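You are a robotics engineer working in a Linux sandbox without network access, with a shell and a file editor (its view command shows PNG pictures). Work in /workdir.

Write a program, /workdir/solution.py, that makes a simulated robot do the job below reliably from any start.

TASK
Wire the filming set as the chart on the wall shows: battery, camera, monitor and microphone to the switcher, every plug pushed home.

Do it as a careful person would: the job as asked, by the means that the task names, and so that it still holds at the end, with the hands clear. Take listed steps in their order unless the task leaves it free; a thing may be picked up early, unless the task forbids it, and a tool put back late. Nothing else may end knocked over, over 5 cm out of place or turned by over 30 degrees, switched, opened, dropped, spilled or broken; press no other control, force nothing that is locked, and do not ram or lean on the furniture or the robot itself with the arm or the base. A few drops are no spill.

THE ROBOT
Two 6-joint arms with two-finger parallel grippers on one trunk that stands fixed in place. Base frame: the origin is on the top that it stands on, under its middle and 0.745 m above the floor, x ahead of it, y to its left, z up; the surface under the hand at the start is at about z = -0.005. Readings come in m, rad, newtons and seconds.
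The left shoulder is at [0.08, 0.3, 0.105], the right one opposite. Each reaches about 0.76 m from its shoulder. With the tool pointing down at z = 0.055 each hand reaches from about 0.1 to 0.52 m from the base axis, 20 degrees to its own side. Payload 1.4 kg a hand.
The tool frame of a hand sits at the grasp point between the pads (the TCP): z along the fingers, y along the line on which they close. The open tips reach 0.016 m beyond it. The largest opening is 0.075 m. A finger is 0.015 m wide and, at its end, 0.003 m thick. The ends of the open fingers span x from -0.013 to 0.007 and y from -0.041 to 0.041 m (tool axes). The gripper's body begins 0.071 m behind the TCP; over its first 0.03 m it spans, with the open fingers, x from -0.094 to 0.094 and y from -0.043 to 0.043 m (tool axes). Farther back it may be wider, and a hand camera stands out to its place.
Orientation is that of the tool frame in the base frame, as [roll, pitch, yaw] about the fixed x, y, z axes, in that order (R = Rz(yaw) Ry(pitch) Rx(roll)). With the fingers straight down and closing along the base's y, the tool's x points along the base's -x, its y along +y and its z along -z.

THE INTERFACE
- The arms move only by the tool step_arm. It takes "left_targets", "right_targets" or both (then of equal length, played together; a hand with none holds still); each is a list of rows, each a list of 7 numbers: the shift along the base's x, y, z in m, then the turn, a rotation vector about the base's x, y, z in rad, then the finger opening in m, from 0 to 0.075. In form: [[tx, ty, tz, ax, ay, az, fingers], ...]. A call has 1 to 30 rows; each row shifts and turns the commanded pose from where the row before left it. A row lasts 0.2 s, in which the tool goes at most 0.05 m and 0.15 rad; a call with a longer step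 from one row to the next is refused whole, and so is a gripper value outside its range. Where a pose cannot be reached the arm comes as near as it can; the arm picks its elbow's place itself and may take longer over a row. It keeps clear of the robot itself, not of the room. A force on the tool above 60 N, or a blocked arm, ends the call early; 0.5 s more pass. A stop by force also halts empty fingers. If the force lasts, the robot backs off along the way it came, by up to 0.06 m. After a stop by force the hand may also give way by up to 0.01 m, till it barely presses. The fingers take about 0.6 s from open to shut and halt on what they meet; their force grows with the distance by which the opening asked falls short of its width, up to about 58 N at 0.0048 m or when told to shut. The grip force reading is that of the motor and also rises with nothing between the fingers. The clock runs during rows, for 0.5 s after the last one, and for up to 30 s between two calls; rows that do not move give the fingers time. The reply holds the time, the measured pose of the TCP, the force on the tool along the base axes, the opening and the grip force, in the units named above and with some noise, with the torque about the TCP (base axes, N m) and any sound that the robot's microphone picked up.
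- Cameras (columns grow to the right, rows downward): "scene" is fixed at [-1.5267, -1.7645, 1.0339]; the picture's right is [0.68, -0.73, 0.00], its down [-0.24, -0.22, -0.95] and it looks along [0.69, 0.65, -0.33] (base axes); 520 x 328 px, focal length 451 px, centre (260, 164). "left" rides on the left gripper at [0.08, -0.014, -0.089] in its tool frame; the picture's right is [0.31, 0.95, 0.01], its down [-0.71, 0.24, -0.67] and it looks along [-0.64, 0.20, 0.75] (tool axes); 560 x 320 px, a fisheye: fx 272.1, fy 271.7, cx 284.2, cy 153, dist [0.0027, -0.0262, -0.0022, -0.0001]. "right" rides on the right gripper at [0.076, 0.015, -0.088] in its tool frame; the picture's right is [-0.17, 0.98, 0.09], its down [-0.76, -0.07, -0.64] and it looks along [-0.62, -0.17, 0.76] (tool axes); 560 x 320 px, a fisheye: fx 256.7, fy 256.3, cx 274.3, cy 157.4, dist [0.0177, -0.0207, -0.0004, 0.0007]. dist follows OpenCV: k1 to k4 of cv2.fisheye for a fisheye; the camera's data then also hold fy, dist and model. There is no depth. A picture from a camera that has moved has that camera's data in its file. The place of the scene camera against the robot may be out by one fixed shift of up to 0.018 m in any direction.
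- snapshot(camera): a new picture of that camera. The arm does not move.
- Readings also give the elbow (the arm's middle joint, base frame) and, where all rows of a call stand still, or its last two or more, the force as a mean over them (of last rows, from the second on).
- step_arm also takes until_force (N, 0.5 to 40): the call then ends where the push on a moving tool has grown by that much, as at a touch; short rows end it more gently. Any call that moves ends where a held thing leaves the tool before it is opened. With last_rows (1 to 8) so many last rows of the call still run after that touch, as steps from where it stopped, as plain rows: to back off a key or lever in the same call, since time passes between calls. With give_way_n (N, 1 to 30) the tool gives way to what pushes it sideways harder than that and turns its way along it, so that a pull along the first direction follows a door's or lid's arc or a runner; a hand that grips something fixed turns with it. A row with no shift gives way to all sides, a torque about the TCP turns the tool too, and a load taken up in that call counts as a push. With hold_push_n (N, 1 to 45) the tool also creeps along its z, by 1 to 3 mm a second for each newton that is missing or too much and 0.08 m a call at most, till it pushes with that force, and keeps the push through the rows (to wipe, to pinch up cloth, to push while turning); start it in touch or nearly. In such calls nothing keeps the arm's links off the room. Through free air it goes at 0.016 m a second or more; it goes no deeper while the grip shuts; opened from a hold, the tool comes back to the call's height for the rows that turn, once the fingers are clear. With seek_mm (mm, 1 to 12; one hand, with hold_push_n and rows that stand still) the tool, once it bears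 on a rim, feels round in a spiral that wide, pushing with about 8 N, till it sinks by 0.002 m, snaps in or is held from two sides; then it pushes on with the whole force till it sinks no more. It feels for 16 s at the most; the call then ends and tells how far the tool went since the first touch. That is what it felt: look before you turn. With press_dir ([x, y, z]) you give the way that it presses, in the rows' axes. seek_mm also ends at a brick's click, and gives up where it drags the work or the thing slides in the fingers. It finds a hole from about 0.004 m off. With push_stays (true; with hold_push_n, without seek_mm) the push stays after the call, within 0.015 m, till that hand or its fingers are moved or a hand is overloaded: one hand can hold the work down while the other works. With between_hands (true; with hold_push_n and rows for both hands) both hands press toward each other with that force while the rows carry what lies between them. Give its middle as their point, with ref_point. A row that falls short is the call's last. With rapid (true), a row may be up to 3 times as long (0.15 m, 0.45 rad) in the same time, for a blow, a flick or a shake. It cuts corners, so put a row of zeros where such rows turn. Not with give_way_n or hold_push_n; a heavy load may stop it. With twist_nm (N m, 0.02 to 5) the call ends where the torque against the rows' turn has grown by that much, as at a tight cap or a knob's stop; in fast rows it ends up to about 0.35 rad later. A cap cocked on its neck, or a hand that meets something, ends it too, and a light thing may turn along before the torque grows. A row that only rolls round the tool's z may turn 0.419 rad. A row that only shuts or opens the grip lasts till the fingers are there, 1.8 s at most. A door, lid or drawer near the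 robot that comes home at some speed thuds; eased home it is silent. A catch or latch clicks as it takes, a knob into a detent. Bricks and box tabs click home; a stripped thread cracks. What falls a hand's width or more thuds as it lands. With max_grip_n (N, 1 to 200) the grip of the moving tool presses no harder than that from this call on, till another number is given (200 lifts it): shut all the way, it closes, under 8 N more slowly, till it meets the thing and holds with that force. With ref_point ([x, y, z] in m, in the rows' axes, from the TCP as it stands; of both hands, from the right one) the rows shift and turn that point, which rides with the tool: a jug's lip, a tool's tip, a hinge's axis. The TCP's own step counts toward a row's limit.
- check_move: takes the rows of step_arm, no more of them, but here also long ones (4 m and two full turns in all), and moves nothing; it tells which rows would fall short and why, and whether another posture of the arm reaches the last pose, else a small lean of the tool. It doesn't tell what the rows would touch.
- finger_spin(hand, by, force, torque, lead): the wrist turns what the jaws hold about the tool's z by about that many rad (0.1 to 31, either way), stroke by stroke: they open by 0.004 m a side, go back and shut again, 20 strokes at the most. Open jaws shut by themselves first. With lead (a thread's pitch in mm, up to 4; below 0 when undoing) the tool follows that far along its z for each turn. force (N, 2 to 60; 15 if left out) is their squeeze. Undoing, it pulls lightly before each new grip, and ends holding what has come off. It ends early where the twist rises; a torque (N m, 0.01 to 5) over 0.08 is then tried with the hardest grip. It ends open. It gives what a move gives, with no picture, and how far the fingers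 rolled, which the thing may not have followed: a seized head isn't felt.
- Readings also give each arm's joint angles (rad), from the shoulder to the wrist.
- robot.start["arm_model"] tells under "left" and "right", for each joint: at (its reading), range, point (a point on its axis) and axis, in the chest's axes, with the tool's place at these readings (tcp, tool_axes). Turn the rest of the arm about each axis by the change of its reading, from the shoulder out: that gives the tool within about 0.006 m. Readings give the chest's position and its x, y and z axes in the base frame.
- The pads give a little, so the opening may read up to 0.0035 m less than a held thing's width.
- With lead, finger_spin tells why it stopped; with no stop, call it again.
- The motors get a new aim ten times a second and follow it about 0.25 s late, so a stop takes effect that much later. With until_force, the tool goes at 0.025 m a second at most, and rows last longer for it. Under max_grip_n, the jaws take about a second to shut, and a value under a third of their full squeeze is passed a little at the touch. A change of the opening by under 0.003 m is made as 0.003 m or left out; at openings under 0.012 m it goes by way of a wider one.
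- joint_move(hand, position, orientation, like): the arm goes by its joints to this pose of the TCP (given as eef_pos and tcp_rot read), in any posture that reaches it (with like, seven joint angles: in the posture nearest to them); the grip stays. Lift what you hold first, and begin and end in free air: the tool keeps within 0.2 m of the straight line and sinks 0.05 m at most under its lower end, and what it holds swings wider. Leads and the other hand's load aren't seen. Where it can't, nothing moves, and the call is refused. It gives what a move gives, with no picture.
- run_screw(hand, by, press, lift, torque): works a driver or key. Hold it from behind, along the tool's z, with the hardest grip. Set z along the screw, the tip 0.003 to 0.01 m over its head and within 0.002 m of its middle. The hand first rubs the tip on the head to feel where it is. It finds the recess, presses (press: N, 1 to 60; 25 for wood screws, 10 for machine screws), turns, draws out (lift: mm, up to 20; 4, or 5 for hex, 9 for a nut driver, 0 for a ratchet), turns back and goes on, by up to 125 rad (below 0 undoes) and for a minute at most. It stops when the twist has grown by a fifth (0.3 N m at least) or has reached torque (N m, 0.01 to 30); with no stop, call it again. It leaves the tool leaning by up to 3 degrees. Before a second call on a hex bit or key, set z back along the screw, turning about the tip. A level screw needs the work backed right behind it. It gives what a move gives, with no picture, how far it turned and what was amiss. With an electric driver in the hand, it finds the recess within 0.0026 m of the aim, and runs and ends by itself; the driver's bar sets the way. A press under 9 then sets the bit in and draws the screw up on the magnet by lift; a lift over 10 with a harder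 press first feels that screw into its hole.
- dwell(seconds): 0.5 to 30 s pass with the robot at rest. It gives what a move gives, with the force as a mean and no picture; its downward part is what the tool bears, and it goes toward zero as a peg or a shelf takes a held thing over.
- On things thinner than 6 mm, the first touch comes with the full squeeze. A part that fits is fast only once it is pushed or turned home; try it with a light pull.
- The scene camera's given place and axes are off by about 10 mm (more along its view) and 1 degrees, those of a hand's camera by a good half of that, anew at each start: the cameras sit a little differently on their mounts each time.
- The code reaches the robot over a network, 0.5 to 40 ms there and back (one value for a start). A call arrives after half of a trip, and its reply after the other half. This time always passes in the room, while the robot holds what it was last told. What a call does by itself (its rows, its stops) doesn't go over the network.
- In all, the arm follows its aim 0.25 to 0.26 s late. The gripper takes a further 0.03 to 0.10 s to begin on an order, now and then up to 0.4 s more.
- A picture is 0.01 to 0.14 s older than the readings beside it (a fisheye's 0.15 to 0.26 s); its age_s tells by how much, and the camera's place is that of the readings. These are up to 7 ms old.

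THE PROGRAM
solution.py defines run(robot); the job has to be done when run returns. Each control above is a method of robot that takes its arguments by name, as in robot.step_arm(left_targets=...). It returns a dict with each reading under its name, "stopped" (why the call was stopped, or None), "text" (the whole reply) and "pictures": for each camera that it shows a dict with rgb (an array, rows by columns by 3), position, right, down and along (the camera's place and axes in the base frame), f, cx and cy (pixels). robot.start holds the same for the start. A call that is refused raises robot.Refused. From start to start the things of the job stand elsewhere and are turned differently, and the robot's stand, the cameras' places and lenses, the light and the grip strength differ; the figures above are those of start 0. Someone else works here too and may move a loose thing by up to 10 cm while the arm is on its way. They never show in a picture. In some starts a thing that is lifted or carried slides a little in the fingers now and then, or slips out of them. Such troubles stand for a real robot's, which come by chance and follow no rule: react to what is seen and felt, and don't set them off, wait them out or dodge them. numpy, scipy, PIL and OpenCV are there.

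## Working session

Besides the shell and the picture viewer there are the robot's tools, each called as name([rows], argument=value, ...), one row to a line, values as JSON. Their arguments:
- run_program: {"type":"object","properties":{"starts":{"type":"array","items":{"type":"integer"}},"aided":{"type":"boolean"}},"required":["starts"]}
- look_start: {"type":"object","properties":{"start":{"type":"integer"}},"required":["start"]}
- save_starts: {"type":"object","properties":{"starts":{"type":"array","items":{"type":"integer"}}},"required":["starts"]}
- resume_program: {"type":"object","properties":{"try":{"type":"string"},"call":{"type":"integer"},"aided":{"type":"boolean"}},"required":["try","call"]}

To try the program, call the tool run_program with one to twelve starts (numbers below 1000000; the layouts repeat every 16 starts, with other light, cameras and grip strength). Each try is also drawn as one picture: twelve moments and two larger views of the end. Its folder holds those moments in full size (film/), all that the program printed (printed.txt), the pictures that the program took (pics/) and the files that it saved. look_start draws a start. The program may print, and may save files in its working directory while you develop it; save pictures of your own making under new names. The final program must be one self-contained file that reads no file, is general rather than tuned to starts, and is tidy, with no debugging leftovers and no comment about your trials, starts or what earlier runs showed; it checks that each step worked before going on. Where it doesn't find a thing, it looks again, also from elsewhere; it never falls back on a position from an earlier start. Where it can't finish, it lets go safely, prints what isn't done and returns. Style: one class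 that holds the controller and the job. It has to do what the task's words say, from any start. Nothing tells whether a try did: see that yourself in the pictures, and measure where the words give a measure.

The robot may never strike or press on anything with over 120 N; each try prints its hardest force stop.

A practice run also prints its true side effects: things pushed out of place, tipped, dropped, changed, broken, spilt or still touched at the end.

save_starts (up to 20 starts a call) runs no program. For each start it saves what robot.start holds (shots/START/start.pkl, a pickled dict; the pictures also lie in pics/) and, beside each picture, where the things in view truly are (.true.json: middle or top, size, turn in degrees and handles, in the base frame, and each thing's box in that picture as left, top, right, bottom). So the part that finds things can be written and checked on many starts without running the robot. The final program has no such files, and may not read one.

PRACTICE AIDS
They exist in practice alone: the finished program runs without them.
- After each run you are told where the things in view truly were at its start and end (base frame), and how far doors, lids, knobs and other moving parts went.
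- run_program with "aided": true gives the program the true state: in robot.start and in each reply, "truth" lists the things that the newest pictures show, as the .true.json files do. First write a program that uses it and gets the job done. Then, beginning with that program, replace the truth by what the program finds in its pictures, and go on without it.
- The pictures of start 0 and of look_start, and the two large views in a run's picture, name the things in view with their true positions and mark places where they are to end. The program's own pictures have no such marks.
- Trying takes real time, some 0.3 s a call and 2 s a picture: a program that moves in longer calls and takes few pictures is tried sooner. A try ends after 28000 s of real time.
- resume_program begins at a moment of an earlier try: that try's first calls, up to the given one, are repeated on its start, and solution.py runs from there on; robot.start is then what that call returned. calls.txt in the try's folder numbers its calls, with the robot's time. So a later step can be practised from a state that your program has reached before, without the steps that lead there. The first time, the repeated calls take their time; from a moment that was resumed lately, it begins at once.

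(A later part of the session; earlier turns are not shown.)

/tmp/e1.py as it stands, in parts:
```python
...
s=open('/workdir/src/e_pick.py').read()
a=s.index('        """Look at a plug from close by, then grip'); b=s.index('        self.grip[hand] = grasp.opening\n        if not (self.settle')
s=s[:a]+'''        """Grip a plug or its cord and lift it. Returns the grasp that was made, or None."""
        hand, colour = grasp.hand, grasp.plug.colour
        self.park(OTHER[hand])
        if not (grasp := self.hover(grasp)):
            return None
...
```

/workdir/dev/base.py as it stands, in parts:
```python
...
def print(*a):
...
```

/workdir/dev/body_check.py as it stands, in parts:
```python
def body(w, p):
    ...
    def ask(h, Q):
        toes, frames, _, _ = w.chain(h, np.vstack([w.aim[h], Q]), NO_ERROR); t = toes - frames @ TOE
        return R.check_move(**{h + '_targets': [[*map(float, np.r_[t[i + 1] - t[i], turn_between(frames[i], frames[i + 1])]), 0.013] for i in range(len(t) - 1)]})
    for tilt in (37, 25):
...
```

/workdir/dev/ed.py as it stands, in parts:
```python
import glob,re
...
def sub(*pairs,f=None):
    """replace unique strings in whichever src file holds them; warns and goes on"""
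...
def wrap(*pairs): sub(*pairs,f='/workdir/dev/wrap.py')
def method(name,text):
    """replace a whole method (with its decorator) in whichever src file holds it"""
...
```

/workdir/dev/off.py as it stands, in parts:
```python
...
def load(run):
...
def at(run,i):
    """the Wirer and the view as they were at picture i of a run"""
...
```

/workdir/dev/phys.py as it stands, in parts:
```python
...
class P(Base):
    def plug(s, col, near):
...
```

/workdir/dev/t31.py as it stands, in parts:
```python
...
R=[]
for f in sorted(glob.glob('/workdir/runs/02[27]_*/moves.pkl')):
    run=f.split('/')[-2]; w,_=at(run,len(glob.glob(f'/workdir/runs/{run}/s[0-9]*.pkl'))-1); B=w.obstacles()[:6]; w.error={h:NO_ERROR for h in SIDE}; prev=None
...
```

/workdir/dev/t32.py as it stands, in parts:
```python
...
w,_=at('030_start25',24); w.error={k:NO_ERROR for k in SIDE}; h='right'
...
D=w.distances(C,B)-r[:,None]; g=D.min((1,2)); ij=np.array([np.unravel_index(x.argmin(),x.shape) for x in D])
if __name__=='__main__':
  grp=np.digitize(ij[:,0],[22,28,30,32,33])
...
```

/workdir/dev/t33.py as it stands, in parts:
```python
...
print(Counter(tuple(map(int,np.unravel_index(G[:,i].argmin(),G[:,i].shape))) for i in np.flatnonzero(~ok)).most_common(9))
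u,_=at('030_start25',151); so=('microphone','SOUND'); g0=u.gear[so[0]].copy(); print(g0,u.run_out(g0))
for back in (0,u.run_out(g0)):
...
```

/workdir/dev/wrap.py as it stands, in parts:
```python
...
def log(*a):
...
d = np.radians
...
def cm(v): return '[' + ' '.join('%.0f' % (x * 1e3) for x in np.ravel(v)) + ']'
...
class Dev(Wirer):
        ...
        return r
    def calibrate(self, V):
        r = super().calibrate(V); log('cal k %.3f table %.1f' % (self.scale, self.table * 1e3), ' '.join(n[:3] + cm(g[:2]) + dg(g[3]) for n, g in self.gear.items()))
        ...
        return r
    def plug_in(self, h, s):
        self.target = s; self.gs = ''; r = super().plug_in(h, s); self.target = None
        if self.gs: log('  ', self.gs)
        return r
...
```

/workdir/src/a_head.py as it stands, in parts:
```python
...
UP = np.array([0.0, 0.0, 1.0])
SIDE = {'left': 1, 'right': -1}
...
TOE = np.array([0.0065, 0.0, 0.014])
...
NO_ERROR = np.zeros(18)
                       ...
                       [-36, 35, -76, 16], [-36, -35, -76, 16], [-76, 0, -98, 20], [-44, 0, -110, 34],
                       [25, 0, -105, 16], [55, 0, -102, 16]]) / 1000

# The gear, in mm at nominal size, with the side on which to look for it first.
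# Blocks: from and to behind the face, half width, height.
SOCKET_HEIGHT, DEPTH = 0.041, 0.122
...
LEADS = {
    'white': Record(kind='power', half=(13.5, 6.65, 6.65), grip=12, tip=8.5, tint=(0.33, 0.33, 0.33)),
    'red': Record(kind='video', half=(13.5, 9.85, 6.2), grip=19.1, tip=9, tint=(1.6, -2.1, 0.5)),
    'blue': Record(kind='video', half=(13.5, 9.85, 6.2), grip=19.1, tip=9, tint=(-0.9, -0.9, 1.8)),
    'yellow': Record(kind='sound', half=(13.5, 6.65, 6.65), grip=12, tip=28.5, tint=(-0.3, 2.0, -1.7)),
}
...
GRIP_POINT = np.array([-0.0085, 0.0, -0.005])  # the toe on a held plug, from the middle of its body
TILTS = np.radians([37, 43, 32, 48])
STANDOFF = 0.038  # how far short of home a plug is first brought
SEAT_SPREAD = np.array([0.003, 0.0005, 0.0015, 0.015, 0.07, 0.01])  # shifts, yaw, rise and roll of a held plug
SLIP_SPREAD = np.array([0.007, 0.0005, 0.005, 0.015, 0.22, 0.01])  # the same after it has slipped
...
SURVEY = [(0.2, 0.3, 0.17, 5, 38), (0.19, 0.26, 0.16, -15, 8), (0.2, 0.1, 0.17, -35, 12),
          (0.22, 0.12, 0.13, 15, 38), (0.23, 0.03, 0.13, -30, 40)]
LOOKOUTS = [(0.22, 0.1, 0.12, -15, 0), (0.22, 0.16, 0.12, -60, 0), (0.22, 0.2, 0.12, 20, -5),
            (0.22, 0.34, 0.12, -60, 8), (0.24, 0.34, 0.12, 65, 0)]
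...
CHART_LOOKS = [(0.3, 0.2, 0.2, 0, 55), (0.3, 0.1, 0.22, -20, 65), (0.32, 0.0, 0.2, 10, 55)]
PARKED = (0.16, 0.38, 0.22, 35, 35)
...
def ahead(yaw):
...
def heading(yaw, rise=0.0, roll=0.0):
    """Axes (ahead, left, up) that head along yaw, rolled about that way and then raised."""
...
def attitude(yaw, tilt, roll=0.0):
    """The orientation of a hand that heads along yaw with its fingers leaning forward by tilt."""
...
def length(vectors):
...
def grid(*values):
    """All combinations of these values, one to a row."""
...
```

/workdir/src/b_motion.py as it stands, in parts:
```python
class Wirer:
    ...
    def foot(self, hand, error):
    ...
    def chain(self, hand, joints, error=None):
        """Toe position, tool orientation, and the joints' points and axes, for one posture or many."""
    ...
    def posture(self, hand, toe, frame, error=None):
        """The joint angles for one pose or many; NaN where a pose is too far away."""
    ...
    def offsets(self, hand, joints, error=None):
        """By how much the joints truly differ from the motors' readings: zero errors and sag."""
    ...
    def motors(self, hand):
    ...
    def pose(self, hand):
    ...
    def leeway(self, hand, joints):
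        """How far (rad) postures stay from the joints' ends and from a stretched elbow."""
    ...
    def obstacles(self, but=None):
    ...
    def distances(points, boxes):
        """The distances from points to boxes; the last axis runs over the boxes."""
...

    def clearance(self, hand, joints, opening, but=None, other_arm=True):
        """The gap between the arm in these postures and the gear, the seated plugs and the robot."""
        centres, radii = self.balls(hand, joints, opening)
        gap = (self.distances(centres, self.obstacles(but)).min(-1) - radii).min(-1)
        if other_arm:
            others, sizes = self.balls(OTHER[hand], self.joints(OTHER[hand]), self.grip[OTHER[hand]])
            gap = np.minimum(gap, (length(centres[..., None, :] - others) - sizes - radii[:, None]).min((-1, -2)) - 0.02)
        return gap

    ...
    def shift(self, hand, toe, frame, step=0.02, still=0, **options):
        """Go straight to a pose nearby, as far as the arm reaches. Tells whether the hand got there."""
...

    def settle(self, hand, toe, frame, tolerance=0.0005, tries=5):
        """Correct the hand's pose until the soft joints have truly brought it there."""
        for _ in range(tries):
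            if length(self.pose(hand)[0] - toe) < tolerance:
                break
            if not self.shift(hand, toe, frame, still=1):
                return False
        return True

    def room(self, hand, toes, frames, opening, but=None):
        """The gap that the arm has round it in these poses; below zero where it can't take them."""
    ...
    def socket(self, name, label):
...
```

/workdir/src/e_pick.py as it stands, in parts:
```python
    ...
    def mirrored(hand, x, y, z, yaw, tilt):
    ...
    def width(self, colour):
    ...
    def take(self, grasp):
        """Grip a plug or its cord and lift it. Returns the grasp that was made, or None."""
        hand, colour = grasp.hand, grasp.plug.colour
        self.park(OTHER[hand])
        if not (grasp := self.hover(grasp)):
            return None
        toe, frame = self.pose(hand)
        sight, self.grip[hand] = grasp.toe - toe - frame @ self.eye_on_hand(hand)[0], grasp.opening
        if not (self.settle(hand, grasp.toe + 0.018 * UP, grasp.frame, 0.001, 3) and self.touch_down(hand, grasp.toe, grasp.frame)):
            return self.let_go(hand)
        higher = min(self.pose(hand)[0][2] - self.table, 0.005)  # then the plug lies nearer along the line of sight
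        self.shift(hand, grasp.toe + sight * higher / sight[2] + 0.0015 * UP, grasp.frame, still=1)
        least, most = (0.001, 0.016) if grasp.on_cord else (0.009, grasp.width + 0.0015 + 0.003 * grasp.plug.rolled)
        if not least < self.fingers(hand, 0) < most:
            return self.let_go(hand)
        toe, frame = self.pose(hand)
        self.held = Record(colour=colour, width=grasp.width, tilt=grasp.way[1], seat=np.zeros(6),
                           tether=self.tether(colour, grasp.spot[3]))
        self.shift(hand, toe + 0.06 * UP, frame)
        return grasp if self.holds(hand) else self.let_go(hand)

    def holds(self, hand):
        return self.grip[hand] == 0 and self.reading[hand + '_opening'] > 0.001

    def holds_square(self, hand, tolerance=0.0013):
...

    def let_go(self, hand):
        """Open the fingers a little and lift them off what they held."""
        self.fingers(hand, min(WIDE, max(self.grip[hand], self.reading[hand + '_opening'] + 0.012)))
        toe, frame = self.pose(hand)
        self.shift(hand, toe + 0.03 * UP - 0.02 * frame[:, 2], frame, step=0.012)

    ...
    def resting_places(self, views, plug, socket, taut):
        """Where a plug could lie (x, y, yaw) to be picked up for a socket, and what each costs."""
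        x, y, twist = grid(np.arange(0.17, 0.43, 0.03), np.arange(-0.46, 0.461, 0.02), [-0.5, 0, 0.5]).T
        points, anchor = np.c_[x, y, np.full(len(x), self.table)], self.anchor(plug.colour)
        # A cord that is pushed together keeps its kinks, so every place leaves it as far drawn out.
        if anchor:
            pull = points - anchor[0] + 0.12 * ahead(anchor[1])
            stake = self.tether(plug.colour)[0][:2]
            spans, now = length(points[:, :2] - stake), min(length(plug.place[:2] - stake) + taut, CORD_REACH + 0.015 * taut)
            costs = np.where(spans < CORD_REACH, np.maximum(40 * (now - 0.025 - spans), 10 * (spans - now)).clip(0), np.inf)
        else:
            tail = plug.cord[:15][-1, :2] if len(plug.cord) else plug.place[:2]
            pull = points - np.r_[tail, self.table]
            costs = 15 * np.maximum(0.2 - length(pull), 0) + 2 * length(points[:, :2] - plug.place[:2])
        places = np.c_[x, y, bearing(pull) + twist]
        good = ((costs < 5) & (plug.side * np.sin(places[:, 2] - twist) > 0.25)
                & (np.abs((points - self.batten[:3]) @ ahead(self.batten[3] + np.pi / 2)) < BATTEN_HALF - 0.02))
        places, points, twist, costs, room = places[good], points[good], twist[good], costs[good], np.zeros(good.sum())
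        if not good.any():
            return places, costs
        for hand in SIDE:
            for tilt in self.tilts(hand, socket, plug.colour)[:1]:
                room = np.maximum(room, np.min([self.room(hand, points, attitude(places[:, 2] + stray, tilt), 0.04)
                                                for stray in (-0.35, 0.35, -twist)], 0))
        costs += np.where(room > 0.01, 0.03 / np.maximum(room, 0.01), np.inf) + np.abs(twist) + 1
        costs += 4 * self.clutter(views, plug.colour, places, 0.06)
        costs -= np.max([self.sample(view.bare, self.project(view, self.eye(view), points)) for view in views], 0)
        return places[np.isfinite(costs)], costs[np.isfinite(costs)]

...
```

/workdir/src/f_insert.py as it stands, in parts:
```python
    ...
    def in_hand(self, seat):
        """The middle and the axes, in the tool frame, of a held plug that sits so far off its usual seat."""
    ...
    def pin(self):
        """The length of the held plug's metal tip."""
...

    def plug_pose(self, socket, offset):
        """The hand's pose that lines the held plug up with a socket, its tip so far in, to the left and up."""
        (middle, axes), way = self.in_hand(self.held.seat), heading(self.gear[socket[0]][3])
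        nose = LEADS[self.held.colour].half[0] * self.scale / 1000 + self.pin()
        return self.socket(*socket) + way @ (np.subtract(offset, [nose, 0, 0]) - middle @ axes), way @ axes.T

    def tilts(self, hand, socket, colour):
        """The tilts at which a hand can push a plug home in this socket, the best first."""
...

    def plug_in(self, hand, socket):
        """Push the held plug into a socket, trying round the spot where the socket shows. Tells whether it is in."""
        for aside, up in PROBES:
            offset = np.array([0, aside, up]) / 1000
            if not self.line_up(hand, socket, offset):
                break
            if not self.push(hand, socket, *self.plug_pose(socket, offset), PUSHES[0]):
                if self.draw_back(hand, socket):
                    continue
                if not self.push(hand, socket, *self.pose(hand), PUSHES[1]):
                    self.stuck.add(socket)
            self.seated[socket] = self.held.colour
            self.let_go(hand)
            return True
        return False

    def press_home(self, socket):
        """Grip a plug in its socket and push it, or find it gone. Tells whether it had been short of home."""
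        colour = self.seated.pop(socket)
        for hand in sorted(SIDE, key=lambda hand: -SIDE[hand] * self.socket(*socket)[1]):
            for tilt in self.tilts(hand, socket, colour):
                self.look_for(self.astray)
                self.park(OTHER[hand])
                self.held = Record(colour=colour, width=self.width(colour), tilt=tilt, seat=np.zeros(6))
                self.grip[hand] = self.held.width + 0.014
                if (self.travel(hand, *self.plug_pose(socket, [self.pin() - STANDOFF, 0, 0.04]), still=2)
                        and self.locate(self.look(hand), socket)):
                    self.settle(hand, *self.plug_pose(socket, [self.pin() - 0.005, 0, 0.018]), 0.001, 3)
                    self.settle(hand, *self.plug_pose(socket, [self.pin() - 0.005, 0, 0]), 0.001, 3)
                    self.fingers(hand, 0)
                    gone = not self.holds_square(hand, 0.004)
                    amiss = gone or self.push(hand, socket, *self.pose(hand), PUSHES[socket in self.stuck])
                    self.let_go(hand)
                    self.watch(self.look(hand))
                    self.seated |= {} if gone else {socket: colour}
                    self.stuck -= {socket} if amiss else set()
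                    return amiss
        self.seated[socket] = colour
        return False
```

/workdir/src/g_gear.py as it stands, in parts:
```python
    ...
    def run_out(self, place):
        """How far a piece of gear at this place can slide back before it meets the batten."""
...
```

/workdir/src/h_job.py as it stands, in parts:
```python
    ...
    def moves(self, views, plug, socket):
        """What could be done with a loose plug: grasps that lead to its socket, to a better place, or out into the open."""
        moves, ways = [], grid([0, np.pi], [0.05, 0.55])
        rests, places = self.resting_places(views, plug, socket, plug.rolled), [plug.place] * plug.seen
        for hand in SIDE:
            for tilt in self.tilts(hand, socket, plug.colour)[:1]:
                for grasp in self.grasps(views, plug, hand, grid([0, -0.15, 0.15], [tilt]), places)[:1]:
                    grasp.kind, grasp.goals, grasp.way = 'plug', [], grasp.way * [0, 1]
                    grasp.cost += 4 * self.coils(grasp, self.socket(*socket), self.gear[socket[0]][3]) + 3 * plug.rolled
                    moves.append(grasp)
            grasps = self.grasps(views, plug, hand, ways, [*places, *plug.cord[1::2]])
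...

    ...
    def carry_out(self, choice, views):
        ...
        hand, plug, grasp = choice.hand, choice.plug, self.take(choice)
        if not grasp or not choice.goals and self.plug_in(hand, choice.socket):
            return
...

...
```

View /workdir/runs/030_start25/film.png

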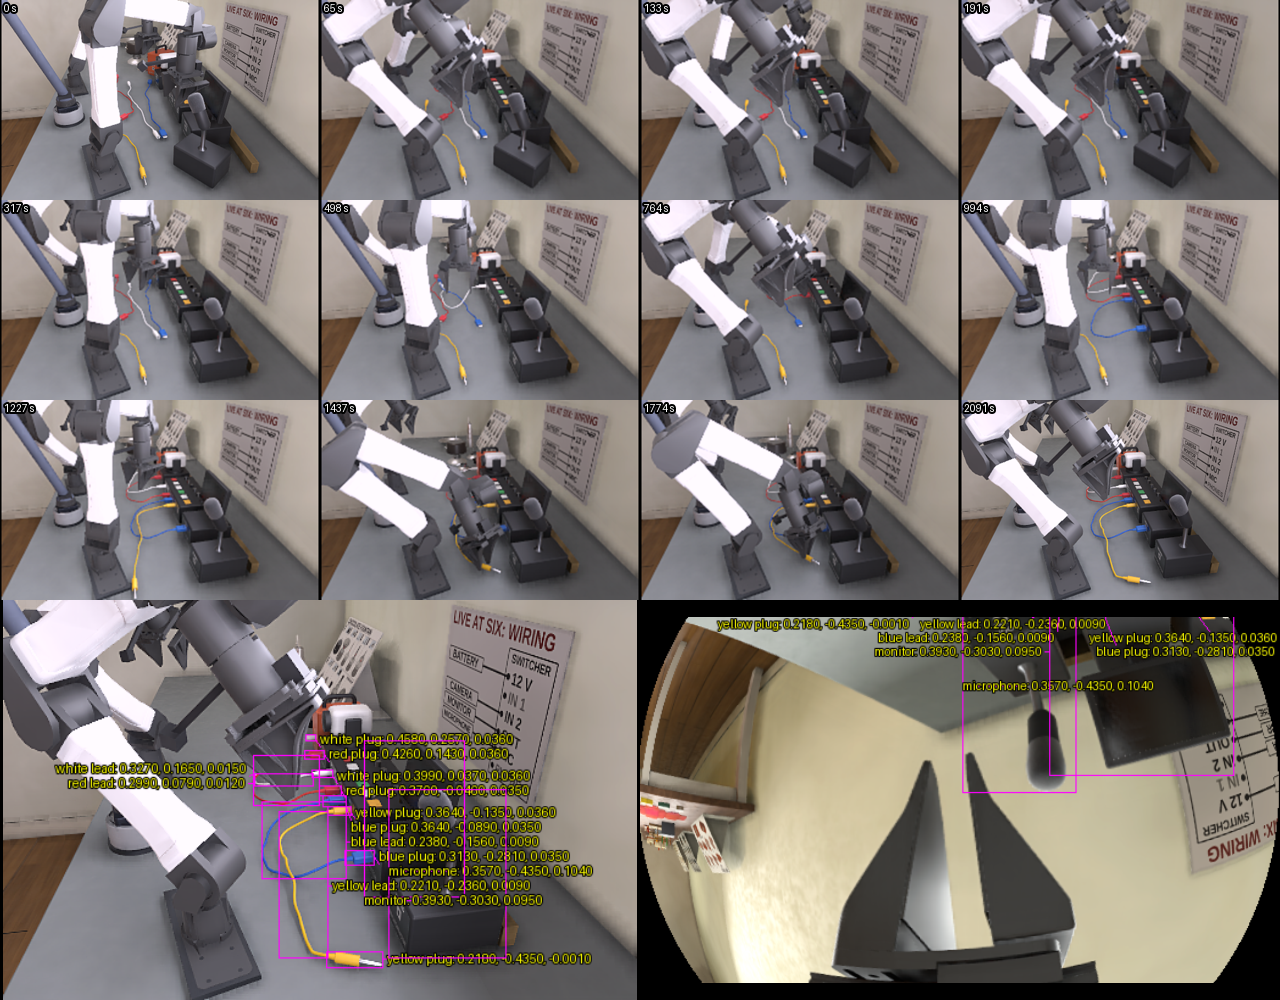

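```bash
cd /workdir/dev && cat > t34.py <<'E'
from t32 import *
import os
def seg(C,a,b):
    t=np.clip(np.sum((C-a[:,None])*(b-a)[:,None],-1)/np.sum((b-a)**2,-1)[:,None],0,1); return length(C-a[:,None]-t[...,None]*(b-a)[:,None])
S0=np.array([[82,21,-121,21],[0,53,-57,14],[0,-53,-57,14],[-76,30,-42,34],[-76,-30,-42,34],[33,24,-102,17]])/1e3
def gaps(h,q):
    toe,F,P,A=w.chain(h,q,NO_ERROR); S=S0*[1,-SIDE[h],1,1]; C=toe[:,None]+(S[:,:3]-TOE)@np.swapaxes(F,1,2); u=(P[:,2]-P[:,1])/.264
    b=np.array([[0.06,0.3*SIDE[h],0,0.038,0.1,0.02,0]])
    return np.array([seg(C,P[:,1]-.007*u,P[:,2])-.045,w.distances(C,b)[...,0]-.036,seg(C,P[:,0]*[1,1,0],P[:,0]*[1,1,.6])-.064])-S[:,3]
if __name__=='__main__':
  G=gaps('right',Q); print(Counter(tuple(map(int,np.unravel_index(G[:,i].argmin(),G[:,i].shape))) for i in np.flatnonzero(~ok)).most_common(9))
  R={}
  for run in sorted(glob.glob('/workdir/runs/0[23]*')):
    if not os.path.exists(run+'/moves.pkl') or not run.split('/')[-1][:3] in('022','027','030'): continue
    M=pickle.load(open(run+'/moves.pkl','rb')); s=run.split('/')[-1]
    for h in SIDE:
        q=[]
        for k,o in M:
            if h+'_targets' in k: w.reading=o; q.append(w.motors(h))
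        q=np.array(q); R.setdefault(h,[]).append(q); G=gaps(h,q); g=G.min((0,2)); i=np.argsort(g)[:3]
        s+=' | '+h[0]+' '+' '.join('%.0f%s'%(g[j]*1e3,'UPC'[G[:,j].min(1).argmin()]+str(G[:,j].min(0).argmin())) for j in i)
    print(s)
  pickle.dump({h:np.vstack(R[h]) for h in R},open('reached.pkl','wb'))
  u,_=at('030_start25',151); so=('microphone','SOUND'); g0=u.gear[so[0]].copy(); h='right'
  for back,dy in ((0,0),(.02,0),(.01,8)):
   for tilt in (37,32):
    for roll in (0,15,30,-15):
      g=g0+np.r_[back*ahead(g0[3]),0]; g[:3]+=.06*(ahead(g[3])-ahead(g[3]+d(dy))); g[3]+=d(dy); u.gear[so[0]]=g
      u.held=Record(colour='yellow',tilt=d(tilt),seat=np.r_[0,0,0,0,0,-d(roll)]); PP=[u.plug_pose(so,o) for o in([u.pin()-STANDOFF,0,.04],[-.01,0,.003],[-.004,0,0],[u.pin(),0,0])]; q=np.array([u.posture(h,*p) for p in PP]); G=gaps(h,q-u.offsets(h,q))
      print('%.3f'%back,dy,tilt,roll,np.round(G.min((0,2))*1e3),G.min(2).argmin(0),np.round([u.room(h,*p,.013)*1e3 for p in PP]),np.round(np.degrees(q[1])))
E
OMP_NUM_THREADS=1 python t34.py
```

```text
[((0, 0), 97), ((0, 1), 39), ((0, 2), 26), ((1, 0), 25), ((2, 0), 15), ((2, 2), 11), ((0, 5), 9), ((2, 1), 9), ((1, 3), 3)]
022_start0 | l 28U0 28U0 32U0 | r 0U0 2U0 4U0
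022_start1 | l 28U0 28U0 31U0 | r -4C2 -4C2 -4C2
022_start10 | l 27U0 29U0 34U0 | r 22P1 23P1 23P1
022_start11 | l 28U0 29U0 32U0 | r 13U0 16U0 17U0
022_start15 | l 27U0 28U0 33U0 | r 13P2 14P2 14P2
022_start2 | l -6C0 -2C0 -0U0 | r 7U0 7U0 8U0
022_start3 | l 25U0 28U0 28P0 | r 28U0 28U0 33U0
022_start8 | l 14U0 28U0 29U0 | r 28U0 28U0 29U0
027_start12 | l 27P3 27U0 29U0 | r 27U0 28U0 29P2
027_start13 | l 28U0 29U0 30P0 | r -7P0 -6P0 -6U0
027_start14 | l -8U0 8U0 9U0 | r 28U0 29U0 33U0
027_start3 | l 6U0 8P0 8P0 | r 28U0 28U0 33U0
027_start4 | l 28U0 29U0 32U0 | r 5U0 5U0 7U0
027_start5 | l 13P2 14P2 18P2 | r 29U0 29U0 33U0
027_start6 | l 28U0 28U0 33U0 | r 29U0 30U0 32U0
027_start7 | l 20U0 28U0 28U0 | r -6P3 -5P3 -5P3
027_start8 | l 12U0 28U0 28U0 | r 27U0 29U0 33U0
027_start9 | l 28U0 28U0 34U0 | r -14P3 -14P3 -10U1
030_start19 | l 11U3 13U1 13P3 | r 28U0 29U0 33U0
030_start21 | l 20P2 23P2 23P2 | r 29U0 29U0 33U0
030_start22 | l 27U0 30U0 32U0 | r 28U0 29U0 32U0
030_start25 | l 27U0 29U0 33U0 | r -22P3 -22P3 -15P3
030_start28 | l -11U1 -6C1 -6C1 | r 26P2 26P2 27U0
0.000 0 37 0 [-10. -25. -23.  -3.] [0 0 0 0] [ 7.  7.  8. 10.] [-48. -45. 152.  41.  21. -30.]
0.000 0 37 15 [  2. -12. -10.   8.] [0 0 0 0] [17. 17. 18. 10.] [-62. -31. 147.  47.  36. -38.]
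0.000 0 37 30 [12.  3.  5. 20.] [0 0 0 1] [27. 27. 28.  9.] [-70. -15. 141.  55.  46. -47.]
0.000 0 37 -15 [-21. -31. -29. -10.] [0 0 0 0] [-1. -2. -0. 10.] [-28. -55. 157.  38.  -2. -21.]
0.000 0 32 0 [ -1. -20. -19.   3.] [0 0 0 0] [8. 8. 9. 7.] [-44. -40. 149.  43.  16. -28.]
0.000 0 32 15 [11. -4. -3. 16.] [0 0 0 0] [21. 21. 22.  7.] [-58. -27. 144.  49.  32. -37.]
0.000 0 32 30 [22. 12. 14. 30.] [0 0 0 0] [34. 33. 35.  5.] [-67. -12. 137.  57.  43. -46.]
0.000 0 32 -15 [-14. -32. -31.  -6.] [0 0 0 0] [-3. -4. -2.  7.] [-26. -48. 153.  40.  -5. -19.]
0.020 0 37 0 [ -3. -16. -13.  13.] [0 0 0 0] [12. 11. 13. 10.] [-43. -40. 151.  36.  18. -25.]
0.020 0 37 15 [ 9. -4. -1. 23.] [0 0 0 0] [22. 21. 22. 10.] [-56. -28. 146.  42.  34. -32.]
0.020 0 37 30 [19. 10. 13. 24.] [0 0 0 1] [32. 31. 33.  9.] [-65. -13. 140.  49.  46. -40.]
0.020 0 37 -15 [-13. -24. -20.   7.] [0 0 0 0] [ 3.  3.  4. 10.] [-26. -48. 155.  33.  -4. -19.]
0.020 0 32 0 [  8. -11.  -7.  20.] [0 0 0 0] [13. 12. 14.  7.] [-40. -35. 147.  39.  14. -24.]
0.020 0 32 15 [19.  4.  7. 31.] [0 0 0 0] [25. 25. 26.  7.] [-53. -24. 142.  44.  31. -32.]
0.020 0 32 30 [29. 20. 22. 36.] [0 0 0 1] [38. 38. 37.  5.] [-62. -10. 136.  52.  43. -40.]
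0.020 0 32 -15 [ -4. -22. -18.  11.] [0 0 0 0] [1. 1. 3. 7.] [-24. -41. 152.  35.  -7. -17.]
0.010 8 37 0 [22. 13. 14. 22.] [0 0 0 1] [44. 37. 34. 10.] [-54. -35. 148.  41.  27. -43.]
0.010 8 37 15 [37. 26. 23. 25.] [0 1 1 1] [51. 41. 39. 10.] [-63. -20. 140.  49.  38. -49.]
0.010 8 37 30 [48. 28. 25. 27.] [0 1 1 1] [50. 45. 42.  9.] [-68.  -4. 132.  60.  46. -57.]
0.010 8 37 -15 [ 9.  2.  3. 16.] [0 0 0 1] [36. 31. 28. 10.] [-40. -49. 155.  35.  10. -37.]
0.010 8 32 0 [30. 16. 17. 32.] [0 0 0 0] [45. 44. 41.  7.] [-50. -32. 145.  43.  22. -40.]
0.010 8 32 15 [44. 34. 35. 38.] [0 0 0 1] [46. 46. 40.  7.] [-59. -17. 137.  51.  34. -47.]
0.010 8 32 30 [56. 40. 38. 40.] [0 1 1 1] [48. 44. 37.  5.] [-65.  -2. 129.  61.  42. -55.]
0.010 8 32 -15 [14.  1.  2. 18.] [0 0 0 0] [33. 33. 33.  7.] [-36. -43. 152.  36.   5. -34.]
```

```bash
cd /workdir/dev && sed -n 3,24p ../runs/030_start25/log.txt | cut -c1-180; python - <<'E'
from off import *
for i in (23,24,33,34):
    r=pickle.load(open(f'/workdir/runs/030_start25/s{i:03d}.pkl','rb')); print(i,r['o']['t'])
r=pickle.load(open(f'/workdir/runs/030_start25/s023.pkl','rb')); r2=pickle.load(open(f'/workdir/runs/030_start25/s024.pkl','rb'))
moves('030_start25',r['o']['t'],r2['o']['t'])
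r=pickle.load(open(f'/workdir/runs/030_start25/s033.pkl','rb')); r2=pickle.load(open(f'/workdir/runs/030_start25/s034.pkl','rb'))
moves('030_start25',r['o']['t'],r2['o']['t'])
E
```

```text
 search #24 w[249 -235]<-87>0.99 w[298 210]<82>0.98 r[185 -77]<-153>1.02 r[268 332]<80>0.92 b[272 -236]<-97>0.97 b[398 184]<61>0.94 y[151 59]<66>1.00 y[150 -357]<-92>0.91
    ! 69 None stopped in row 4 (left hand): the held thing left the tool; the commanded pose is now the  ['straighten', 'straighten', 'press', 'press']
DO STAND battery [-152 343]<39> [-129 349]<39>  shut[11.8]
      ~ battery [512 287 25] [499 287 24]
 search #29 w[302 212]<79>1.00 w[250 -236]<-90>0.99 r[273 332]<74>1.00 r[183 -79]<-144>1.00 b[273 -235]<-96>0.98 b[399 185]<60>0.95 y[150 53]<68>1.00 y[150 -367]<-96>0.94
DO STAND battery [-167 340]<38> [-154 339]<0>  shut[11.8]
      ~ battery [499 287 24] [513 241 -13]
 search #34 w[299 211]<75>0.99 w[250 -236]<-87>0.98 r[272 333]<76>1.00 r[183 -78]<-146>1.00 b[402 188]<61>0.99 b[272 -236]<-89>0.99 y[150 53]<68>1.00 y[150 -355]<-95>0.88
    ! 120 None stopped in row 6 (right hand): the held thing left the tool; the commanded pose is now the ['straighten', 'straighten', 'press', 'press']
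DO STAND microphone [-166 -297]<-53> [-145 -312]<-52>  shut[37.4]
    NO TRAVEL #34 right [286 -398 253] [169 -295 144] <27 -34 118 100 -28 99> at [286 -398 253] look_at
    NO TRAVEL #34 right [286 -398 253] [130 -440 144] <-80 -28 116 89 29 -84> at [286 -398 253] look_at
    NO TRAVEL #34 right [286 -398 253] [104 -537 144] <-89 1 95 99 25 -122> at [286 -398 253] look_at
    NO TRAVEL #34 right [286 -398 253] [200 -180 144] <52 -8 103 103 -22 131> at [286 -398 253] look_at
 search #37 w[249 -236]<-89>0.99 w[300 209]<80>0.96 r[185 -77]<-153>1.02 r[270 332]<83>0.92 b[272 -236]<-94>0.99 b[399 185]<62>0.93 y[150 59]<68>1.01 y[149 -354]<-95>0.91
DO STAND microphone [-177 -294]<-50> [-146 -363]<-0>  shut[37.4]
    NO TRAVEL #37 right [294 -440 226] [168 -296 144] <27 -34 118 100 -28 98> at [294 -440 226] look_at
    NO TRAVEL #37 right [294 -440 226] [129 -441 144] <-80 -28 116 89 29 -84> at [294 -440 226] look_at
    NO TRAVEL #37 right [294 -440 226] [103 -537 144] <-89 1 95 99 25 -122> at [294 -440 226] look_at
    NO TRAVEL #37 right [294 -440 226] [200 -180 144] <52 -8 104 103 -22 131> at [294 -440 226] look_at
      ~ microphone [299 -421 -67] [336 -441 -12]
 search #40 w[298 209]<80>0.95 w[249 -231]<-93>0.95 r[184 -77]<-146>1.02 r[268 333]<81>0.92 b[272 -235]<-94>0.99 b[397 185]<68>0.95 y[149 60]<69>1.00 y[149 -363]<-96>0.94
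23 119.6
24 151.5
33 236.0
34 264.1
120 r 11 [ 219.5 -159.7  119.3] [ 46.  -2. 103.  79.   0. -14.] cl 88 [-0.  1.  0.] op 75.1 
127 r 18 [ 156.8 -380.4  219.7] [-42. -45. 106.  84.   4.  -6.] cl 96 [0. 0. 0.] op 75.1 
130 l 12 [477.3 269.6 195.3] [ -8.  19.  65.  70.  15. -28.] cl 48 [ 0.  0. -0.] op 75.1 
131 l 5 [506.2 284.1 124.3] [ -5.  21.  78.  54.  14. -26.] cl -7 [-0.  0.  1.] op 75.1 
132 l 2 [506.  282.9 121.9] [ -5.  21.  79.  53.  14. -26.] cl -8 [-0. -0.  1.] op 75.1 
133 l 2 [507.7 282.4 122. ] [ -5.  22.  79.  53.  14. -26.] cl 6 [ 1. -1.  0.] op 11.8 
135 l 4 [507.9 282.5 124.1] [ -5.  22.  77.  54.  14. -26.] cl 8 [ 5. -1. -7.] op 11.8 
136 l 4 [508.1 282.3 124.5] [ -5.  22.  77.  54.  14. -26.] cl 8 [  1.  -0. -13.] op 11.8 
137 l 4 [508.1 281.7 125.3] [ -5.  22.  77.  55.  14. -26.] cl 9 [  3.  -1. -13.] op 11.8 
139 l 4 [508.1 282.1 125.8] [ -5.  22.  77.  55.  14. -26.] cl 10 [  0.   1. -18.] op 11.8 
140 l 4 [505.3 281.1 126.6] [ -6.  22.  76.  56.  14. -26.] cl 10 [  3.  -1. -14.] op 11.8 
141 l 4 [504.5 281.5 126.9] [ -5.  21.  77.  55.  14. -26.] cl 11 [  2.  -0. -17.] op 11.8 
143 l 4 [500.4 282.6 127.9] [ -5.  22.  77.  56.  14. -26.] cl 12 [ -2.   1. -18.] op 11.8 
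144 l 30 [529.7 283.7 163.1] [ -6.  21.  73.  53.  16. -26.] cl 38 [-2. -0. -0.] op 0.0 stopped in row 4 (left hand): the held thing left the tool; 
145 l 4 [529.4 283.9 163. ] [ -6.  21.  73.  53.  16. -26.] cl 39 [0. 0. 0.] op 0.0 
147 l 2 [529.9 284.1 163. ] [ -6.  21.  73.  53.  16. -26.] cl 19 [-0.  1.  0.] op 74.4 
149 l 9 [496.8 270.  230.3] [ -8.  19.  60.  69.  17. -28.] cl 84 [ 1.  0. -0.] op 74.4 
152 l 10 [310.4 224.8 141.9] [-26. -11. 108.  70.  26. -63.] cl 110 [ 1. -1.  1.] op 74.4 
236 r 15 [219.  -99.3 118.1] [46.  6. 95. 79.  1. 31.] cl 108 [ 0. -1. -0.] op 75.1 
246 r 20 [ 273.3 -380.5  228.9] [-12. -17.  90.  83. -19.  36.] cl 42 [-1. -0.  0.] op 75.1 
247 r 5 [ 290.3 -404.6  157.5] [-17. -19. 109.  65. -17.  31.] cl 10 [-1.  1.  1.] op 75.1 
249 r 2 [ 292.5 -401.8  156.7] [-18. -19. 110.  64. -16.  32.] cl -2 [1. 2. 2.] op 37.4 
250 r 4 [ 289.5 -403.3  159.4] [-18. -19. 108.  66. -16.  31.] cl -4 [ -0.  -0. -13.] op 36.3 
252 r 4 [ 289.5 -402.5  160. ] [-18. -19. 108.  66. -16.  31.] cl -3 [  1.  -1. -13.] op 36.3 
253 r 4 [ 288.6 -401.9  160.2] [-18. -19. 108.  66. -16.  31.] cl -2 [ -1.  -0. -14.] op 36.3 
254 r 4 [ 287.8 -401.2  160.7] [-18. -19. 108.  66. -16.  31.] cl -1 [ -0.  -0. -12.] op 36.3 
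255 r 4 [ 287.3 -400.4  161.6] [-17. -19. 108.  67. -16.  31.] cl -0 [ -1.  -0. -15.] op 36.3 
257 r 30 [ 307.7 -424.1  184.3] [-20. -18. 104.  62. -16.  28.] cl -6 [ 0.  0. -1.] op 0.0 stopped in row 6 (right hand): the held thing left the tool;
258 r 4 [ 307.5 -423.9  184.2] [-20. -18. 104.  62. -16.  28.] cl -5 [ 1. -1.  0.] op 0.0 
260 r 2 [ 307.5 -424.1  184.2] [-20. -18. 104.  62. -16.  28.] cl -3 [ 0. -0.  0.] op 75.1 
262 r 9 [ 285.7 -397.6  253.3] [-15. -17.  86.  81. -18.  32.] cl 50 [-0. -0. -1.] op 75.1 
264 r 9 [ 144.1 -382.4  143.8] [-45. -50. 124.  77.   2.  -4.] cl 37 [0. 0. 0.] op 75.1 
```

```bash
cd /workdir/dev && cat > e13.py <<'E'
from ed import *
sub('''                       [25, 0, -105, 16], [55, 0, -102, 16]]) / 1000
''','''                       [25, 0, -105, 16], [55, 0, -102, 16]]) / 1000
# The wider balls round the left hand's camera and rail that the robot won't let near its own arm.
GUARD_BALLS = np.array([[82, -21, -121, 21], [0, 53, -57, 10], [0, -53, -57, 10]]) / 1000
''',
'''TILTS = np.radians([37, 43, 32, 48])
''','''TILTS = np.radians([37, 43, 32, 48])
ROLLS = np.radians([0, 40, -40])  # of the hand about a round plug
''',
'''        gap = (self.distances(centres, self.obstacles(but)).min(-1) - radii).min(-1)
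''','''        gap = np.minimum((self.distances(centres, self.obstacles(but)).min(-1) - radii).min(-1), self.own_gap(hand, joints))
''',
'''    def clearance(self''','''    def own_gap(self, hand, joints):
        """How far the hand is from where the robot would hold it off its own upper arm, shoulder and foot."""
        toe, frame, points, _ = self.chain(hand, joints - self.error[hand][:6], NO_ERROR)
        guards = toe[..., None, :] + (GUARD_BALLS[:, :3] * [1, SIDE[hand], 1] - TOE) @ np.swapaxes(frame, -1, -2)
        arm = np.linspace(points[..., 1, :], points[..., 2, :], 12, axis=-2)
        base = np.array([[0.06, 0.3 * SIDE[hand], 0, *half, 0] for half in ([0, 0, 0.063], [0.038, 0.1, 0.02])])
        gaps = np.minimum(length(guards[..., None, :] - arm[..., None, :, :]).min(-1) - 0.045,
                          (self.distances(guards, base) - [0.062, 0.033]).min(-1))
        return (gaps - GUARD_BALLS[:, 3]).min(-1)

    def clearance(self''',
'''(0.001, 0.016) if grasp.on_cord''','''(0.0004, 0.016) if grasp.on_cord''',
'''self.reading[hand + '_opening'] > 0.001
''','''self.reading[hand + '_opening'] > 0.0004
''',
'''tilt=grasp.way[1], seat=np.zeros(6),
''','''tilt=grasp.way[1], roll=0.0, seat=np.zeros(6),
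''',
'''    def let_go(self, hand):''','''    def let_go(self, hand, up=UP):''',
'''toe + 0.03 * UP - 0.02 * frame[:, 2], frame, step=0.012)''','''toe + 0.03 * up - 0.02 * frame[:, 2], frame, step=0.012)''',
'''            for tilt in self.tilts(hand, socket, plug.colour)[:1]:
                room =''','''            for _, tilt in self.leans(hand, socket, plug.colour)[:1]:
                room =''',
'''            for tilt in self.tilts(hand, socket, plug.colour)[:1]:
                for grasp''','''            for roll, tilt in self.leans(hand, socket, plug.colour)[:1]:
                for grasp''',
'''grasp.kind, grasp.goals, grasp.way = 'plug', [], grasp.way * [0, 1]''','''grasp.kind, grasp.goals, grasp.way, grasp.roll = 'plug', [], grasp.way * [0, 1], roll''',
'''self.plug_in(hand, choice.socket):''','''self.plug_in(hand, choice.socket, choice.roll):''',
'''    def plug_in(self, hand, socket):
        """Push the held plug into a socket, trying round the spot where the socket shows. Tells whether it is in."""
''','''    def plug_in(self, hand, socket, roll):
        """Push the held plug into a socket, trying round the spot where the socket shows. Tells whether it is in."""
        self.held.roll = roll
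''',
'''            self.seated[socket] = self.held.colour
            self.let_go(hand)
''','''            self.seated[socket] = self.held.colour
            self.let_go(hand, self.way_in(socket)[:, 2])
''',
'''            for tilt in self.tilts(hand, socket, colour):''','''            for roll, tilt in self.leans(hand, socket, colour)[:4]:''',
'''tilt=tilt, seat=np.zeros(6))''','''tilt=tilt, roll=roll, seat=np.zeros(6))''',
'''PUSHES[socket in self.stuck])
                    self.let_go(hand)''','''PUSHES[socket in self.stuck])
                    self.let_go(hand, self.way_in(socket)[:, 2])''',
'''    def plug_pose(self, socket, offset):''','''    def way_in(self, socket):
        """The axes that the held plug is to have in a socket."""
        return heading(self.gear[socket[0]][3], roll=self.held.roll)

    def plug_pose(self, socket, offset):''',
'''self.in_hand(self.held.seat), heading(self.gear[socket[0]][3])
''','''self.in_hand(self.held.seat), self.way_in(socket)
''',
)
method('settle','''
    def settle(self, hand, toe, frame, tolerance=0.0005, tries=5):
        """Correct the hand's pose until the soft joints have truly brought it there. Tells whether it came close."""
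        for _ in range(tries):
            if length(self.pose(hand)[0] - toe) < tolerance:
                break
            if not self.shift(hand, toe, frame, still=1):
                return False
        return length(self.pose(hand)[0] - toe) < 0.005
''')
method('tilts','''
    def leans(self, hand, socket, colour):
        """The rolls and tilts at which a hand can push a plug home in this socket, the best first."""
        place, leans = self.gear[socket[0]], grid(ROLLS[:1] if LEADS[colour].kind == 'video' else ROLLS, TILTS)
        ways, frames = heading(place[3], roll=leans[:, 0]), attitude(place[3], leans[:, 1], leans[:, 0])
        home = self.socket(*socket) + ways @ (GRIP_POINT - [0.0135, 0, 0])
        opening, backed = self.width(colour) + 0.01, home + min(0.08, self.run_out(place) + 0.025) * ahead(place[3])
        room = np.minimum(self.room(hand, home, frames, opening),
                          self.room(hand, home + ways @ [-STANDOFF, 0, 0.04], frames, opening) + 0.002)
        room = np.minimum(room, self.room(hand, home + ways @ [-0.01 - LEADS[colour].tip / 1000, 0, 0], frames, opening))
        good = (room > 0.002) & (self.leeway(hand, self.posture(hand, backed, frames)) > 0.05)
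        return [leans[i] for i in np.argsort(0.005 * np.abs(leans[:, 0]) - np.minimum(room, 0.007), kind='stable') if good[i]]
''')
wrap('''    def plug_in(self, h, s):
        self.target = s; self.gs = ''; r = super().plug_in(h, s)''','''    def plug_in(self, h, s, roll):
        self.target = s; self.gs = ' ROLL' * bool(roll); r = super().plug_in(h, s, roll)''',
'''    def calibrate(self, V):''','''    def settle(self, h, toe, frame, *a):
        r = super().settle(h, toe, frame, *a)
        if not r: log('    NO SETTLE #%d' % self.n, h, cm(toe), cm(self.pose(h)[0] - toe), traceback.extract_stack()[-2].name)
        return r
    def calibrate(self, V):''')
E
python e13.py; grep -n "tilts(" ../src/*.py *.py | grep -v "^e[0-9]" | cut -c1-120; cat t30.py; cat lg2.sh; cat mock.py | head -60
```

```text
body_gear.py:15:        log({n: [len(self.tilts(h, (n, GEAR[n].sockets[0][2]), 'red')) for h in SIDE] for n in self.gear
"""t30.py RUN first last [colour] : choices at a search made of these pictures"""
import sys; sys.path.insert(0,'/workdir/dev')
from off import *
links=[((n,GEAR[n].sockets[0][2]),('switcher',l)) for n,l in dict(battery='12 V',camera='IN 2',monitor='OUT',microphone='MIC').items()]
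def replay(run,a,b,col=None,n=4):
    w,_=at(run,b); V=[at(run,i)[1] for i in range(a,b+1)]; it=iter(V); leads=w.open_links(links); leads={c:leads[c] for c in leads if (c==col if col else w.anchor(c))} or leads
    blank=at(run,a)[1]; blank.rgb=blank.rgb*0
    w.look_from=lambda h,p: next(it,blank); t=time.time(); P,U=w.search(leads,b-a>8); U=[u for u in U if u is not blank]; t1=time.time()
    print(run,a,b,' '.join('%s%s%.2f/%d%s'%(p.colour[0],np.round(p.place[:3]*[1e3,1e3,57.3]).astype(int),p.score,len(p.cord),'?'*(not p.seen)) for p in sum(P.values(),[])))
    C=[c for k in leads for l in leads[k] for c in w.choices(U,P[k],l)]
    for c in list({(c.plug.colour,c.kind,c.socket,c.on_cord):c for c in sorted(C,key=lambda c:-c.cost)}.values()).__class__(sorted({(c.plug.colour,c.kind,c.socket,c.on_cord):c for c in sorted(C,key=lambda c:-c.cost)}.values(),key=lambda c:c.cost))[:n]:
        print('  ',c.plug.colour,c.kind,c.socket[0][:3],c.hand,np.round(c.spot*[1e3,1e3,57.3,100]).astype(int),np.round(np.degrees(c.way)).astype(int),*[np.round(g[0][:2]*1e3).astype(int) for g in c.goals],'cl%.2f c%.1f'%(c.clutter,c.cost))
    print('   time %.0f %.0f'%(t1-t,time.time()-t1)); return w,P,U,C
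if __name__=='__main__':
    for x in eval(sys.argv[1]): replay(*x)
#!/bin/bash
# shorter still
/workdir/dev/lg.sh "$@" | sed -E 's/ sight1\[[^]]*\]//g; s/ #[0-9]+ q0\.[5-9][0-9](\[[^]]*\]<[^>]*>)?//g; s/T \[[^]]*\] shut(\[[^]]*\]) <[^>]*>\[[0-9]+\]/T\1/; s/push [^ ]+ [^ ]+ [^ ]+ [^ ]+ SNAP ([0-9]+)\[[^F]*F\[[^]]*\]/SNAP\1/; s/\.\. //; s/ +/ /g; s/; the commanded pose is now the( measured)?//g'
"""mock.py RUN [maxpics]: run solution.py against a kinematic mock that shows the nearest recorded picture"""
import sys,glob,pickle,os,numpy as np,time
from scipy.spatial.transform import Rotation as R
run=sys.argv[1]; most=int(sys.argv[2]) if len(sys.argv)>2 else 45
L=[pickle.load(open(f,'rb')) for f in sorted(glob.glob(f'/workdir/runs/{run}/s[0-9]*.pkl'))]
class Done(BaseException): pass
class Rb:
    class Refused(Exception): pass
    start=pickle.load(open(f'/workdir/runs/{run}/start.pkl','rb')); n=0; k=0
    def __init__(s): s.o={k:v for k,v in s.start.items() if k!='pictures'}; s.o.update(stopped=None)
    def step_arm(s,left_targets=None,right_targets=None,**k):
        h='left' if left_targets else 'right'; s.o=dict(s.o,heard=None)
        for r in left_targets or right_targets:
            assert np.isfinite(r).all() and 0<=r[6]<=.075
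            s.o[h+'_eef_pos']=list(np.add(s.o[h+'_eef_pos'],r[:3])); s.o[h+'_tcp_rot']=list((R.from_rotvec(r[3:6])*R.from_euler('xyz',s.o[h+'_tcp_rot'])).as_euler('xyz')); s.o[h+'_opening']=r[6] or .0192
        f=sys._getframe()
        while f:
            if f.f_code.co_name=='push' and f.f_locals.get('force',0)>10: s.o['heard']='snap'
            f=f.f_back
        return s.o
    def snapshot(s,camera):
        s.n+=1
        if s.n>most: raise Done
        d=lambda r:np.linalg.norm(np.subtract(r['o'][camera+'_eef_pos'],s.o[camera+'_eef_pos']))+.1*(R.from_euler('xyz',r['o'][camera+'_tcp_rot'])*R.from_euler('xyz',s.o[camera+'_tcp_rot']).inv()).magnitude()
        s.k=min((i for i in range(len(L)) if L[i]['hand']==camera),key=lambda i:d(L[i])+3e-4*abs(i-s.n)); return dict(pictures={camera:L[s.k]['pic']})
os.makedirs('/tmp/mock',exist_ok=True); os.chdir('/tmp/mock'); os.system('rm -f *'); G={}; exec(compile(open('/workdir/solution.py').read(),'solution.py','exec'),G); t=time.time()
try: G['run'](Rb())
except Done: pass
os.system('test -f log.txt && grep -v ^cal log.txt | cut -c1-150 | tail -%s'%(sys.argv[3] if len(sys.argv)>3 else 12)); print('mock took %.0f s'%(time.time()-t))
```

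```bash
cd /workdir/dev && cat > t35.py <<'E'
from off import *
runs='022_start0 022_start1 022_start2 030_start19 027_start4 030_start21 030_start22 027_start7 027_start8 030_start25 022_start10 022_start11 030_start28 027_start13 027_start14 022_start15'.split()
S=[('battery','12 V','white'),('camera','VIDEO','red'),('switcher','12 V','white'),('switcher','IN 2','red'),('switcher','OUT','red'),('switcher','MIC','yellow'),('monitor','VIDEO','red'),('microphone','SOUND','yellow')]
if __name__=='__main__':
 for r in runs:
    n=len(glob.glob(f'/workdir/runs/{r}/s[0-9]*.pkl')); out={}
    for i in range(24,n):
        rec=pickle.load(open(f'/workdir/runs/{r}/s{i:03d}.pkl','rb')); t=rec['state']['target']
        if t and t not in out:
            w,_=at(r,i); col=next(s[2] for s in S if s[:2]==t)
            out[t]='/'.join((lambda L:'-' if not L else '%.0f'%np.degrees(L[0][1])+('r%.0f'%np.degrees(L[0][0]))*bool(L[0][0]))(w.leans(h,t,col))+'*'*(h==rec['hand']) for h in SIDE)
    print('%-12s'%r,*['%-12s'%out.get(s[:2]) for s in S])
 for P in (SURVEY,LOOKOUTS,CHART_LOOKS,[PARKED]): print([round(1e3*w.own_gap('left',w.posture('left',*w.mirrored('left',*p)))) for p in P])
E
OMP_NUM_THREADS=1 python t35.py; OMP_NUM_THREADS=1 python t30.py "[('030_start25',106,108),('030_start25',138,147),('030_start25',149,149)]"
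```

```text
022_start0   43*/-        43*/-        37*/37       37*/37       37*/37       37/37*       -*/37        -/32*       
022_start1   43*/43r40    43/43*       37/37*       37*/37       37/37*       37/37*       -/37*        -/37*       
022_start2   43*/48r40    43/-*        37*/37       37*/37       37/37*       37/37*       -/37*        -/37*       
030_start19  43*/-        43*/-        37*/37       37*/37       37/37*       37/37*       -/37*        -/37*       
027_start4   43*/-        43*/-        37*/37       37*/37       37/37*       37/37*       -/37*        -/32*       
030_start21  43*/-        43*/-        37*/43r40    37*/43       37/37*       37/37*       37*/37       37r-40/37*  
030_start22  43*/-        43*/-        43*/43r40    37*/37       37/37*       37/37*       37*/37       -/37*       
027_start7   43*/43r40    43/48*       37/37*       37*/37       37/37*       37/37*       -/37*        -/37*       
027_start8   43*/-        43*/-        48*/48       37*/37       37/37*       37/37*       -/37*        -/37*       
030_start25  43*/43r40    43*/48       37*/37       37*/37       37/37*       37/37*       -/37*        -/37r40*    
022_start10  43*/48r40    43*/-        37*/37       37*/37       37*/37       37/37*       -/37*        -/37*       
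022_start11  43*/-        43*/43       37*/37       37*/37       37/37*       37/37*       -/37*        -/37*       
030_start28  43*/-        43*/-        37*/37       37*/37       37/37*       37/37*       -/37*        -/37*       
027_start13  43*/43r40    43*/-        37*/37       37*/37       37/37*       37/37*       -/37*        -/37r40*    
027_start14  43r-40*/-    43*/-        37*/37       37*/37       37/37*       37/37*       -/37*        -/37*       
022_start15  43*/-        43*/-        37*/37       37*/37       37/37*       37/37*       -/37*        -/37*       
[28, 33, 96, 115, 146]
[119, 53, 93, 64, 91]
[103, 131, 212]
[40]
030_start25 106 108 y[ 147 -388  284]1.01/12
   time 1 0
030_start25 138 147 y[ 116 -398 -115]1.00/39
   yellow haul mic left [ 225 -212  -95   22] [ 0 32] [ 285 -203] cl0.00 c5.3
   time 4 1
030_start25 149 149 y[ 218 -367  305]1.01/11
   yellow plug mic right [ 218 -367  305    0] [ 0 37] cl0.11 c1.1
   yellow haul mic right [ 218 -367  305    0] [ 0 32] [ 213 -300] cl0.13 c13.9
   yellow haul mic right [ 197 -333  297    4] [180   3] [ 198 -275] cl0.00 c15.4
   time 0 0
```

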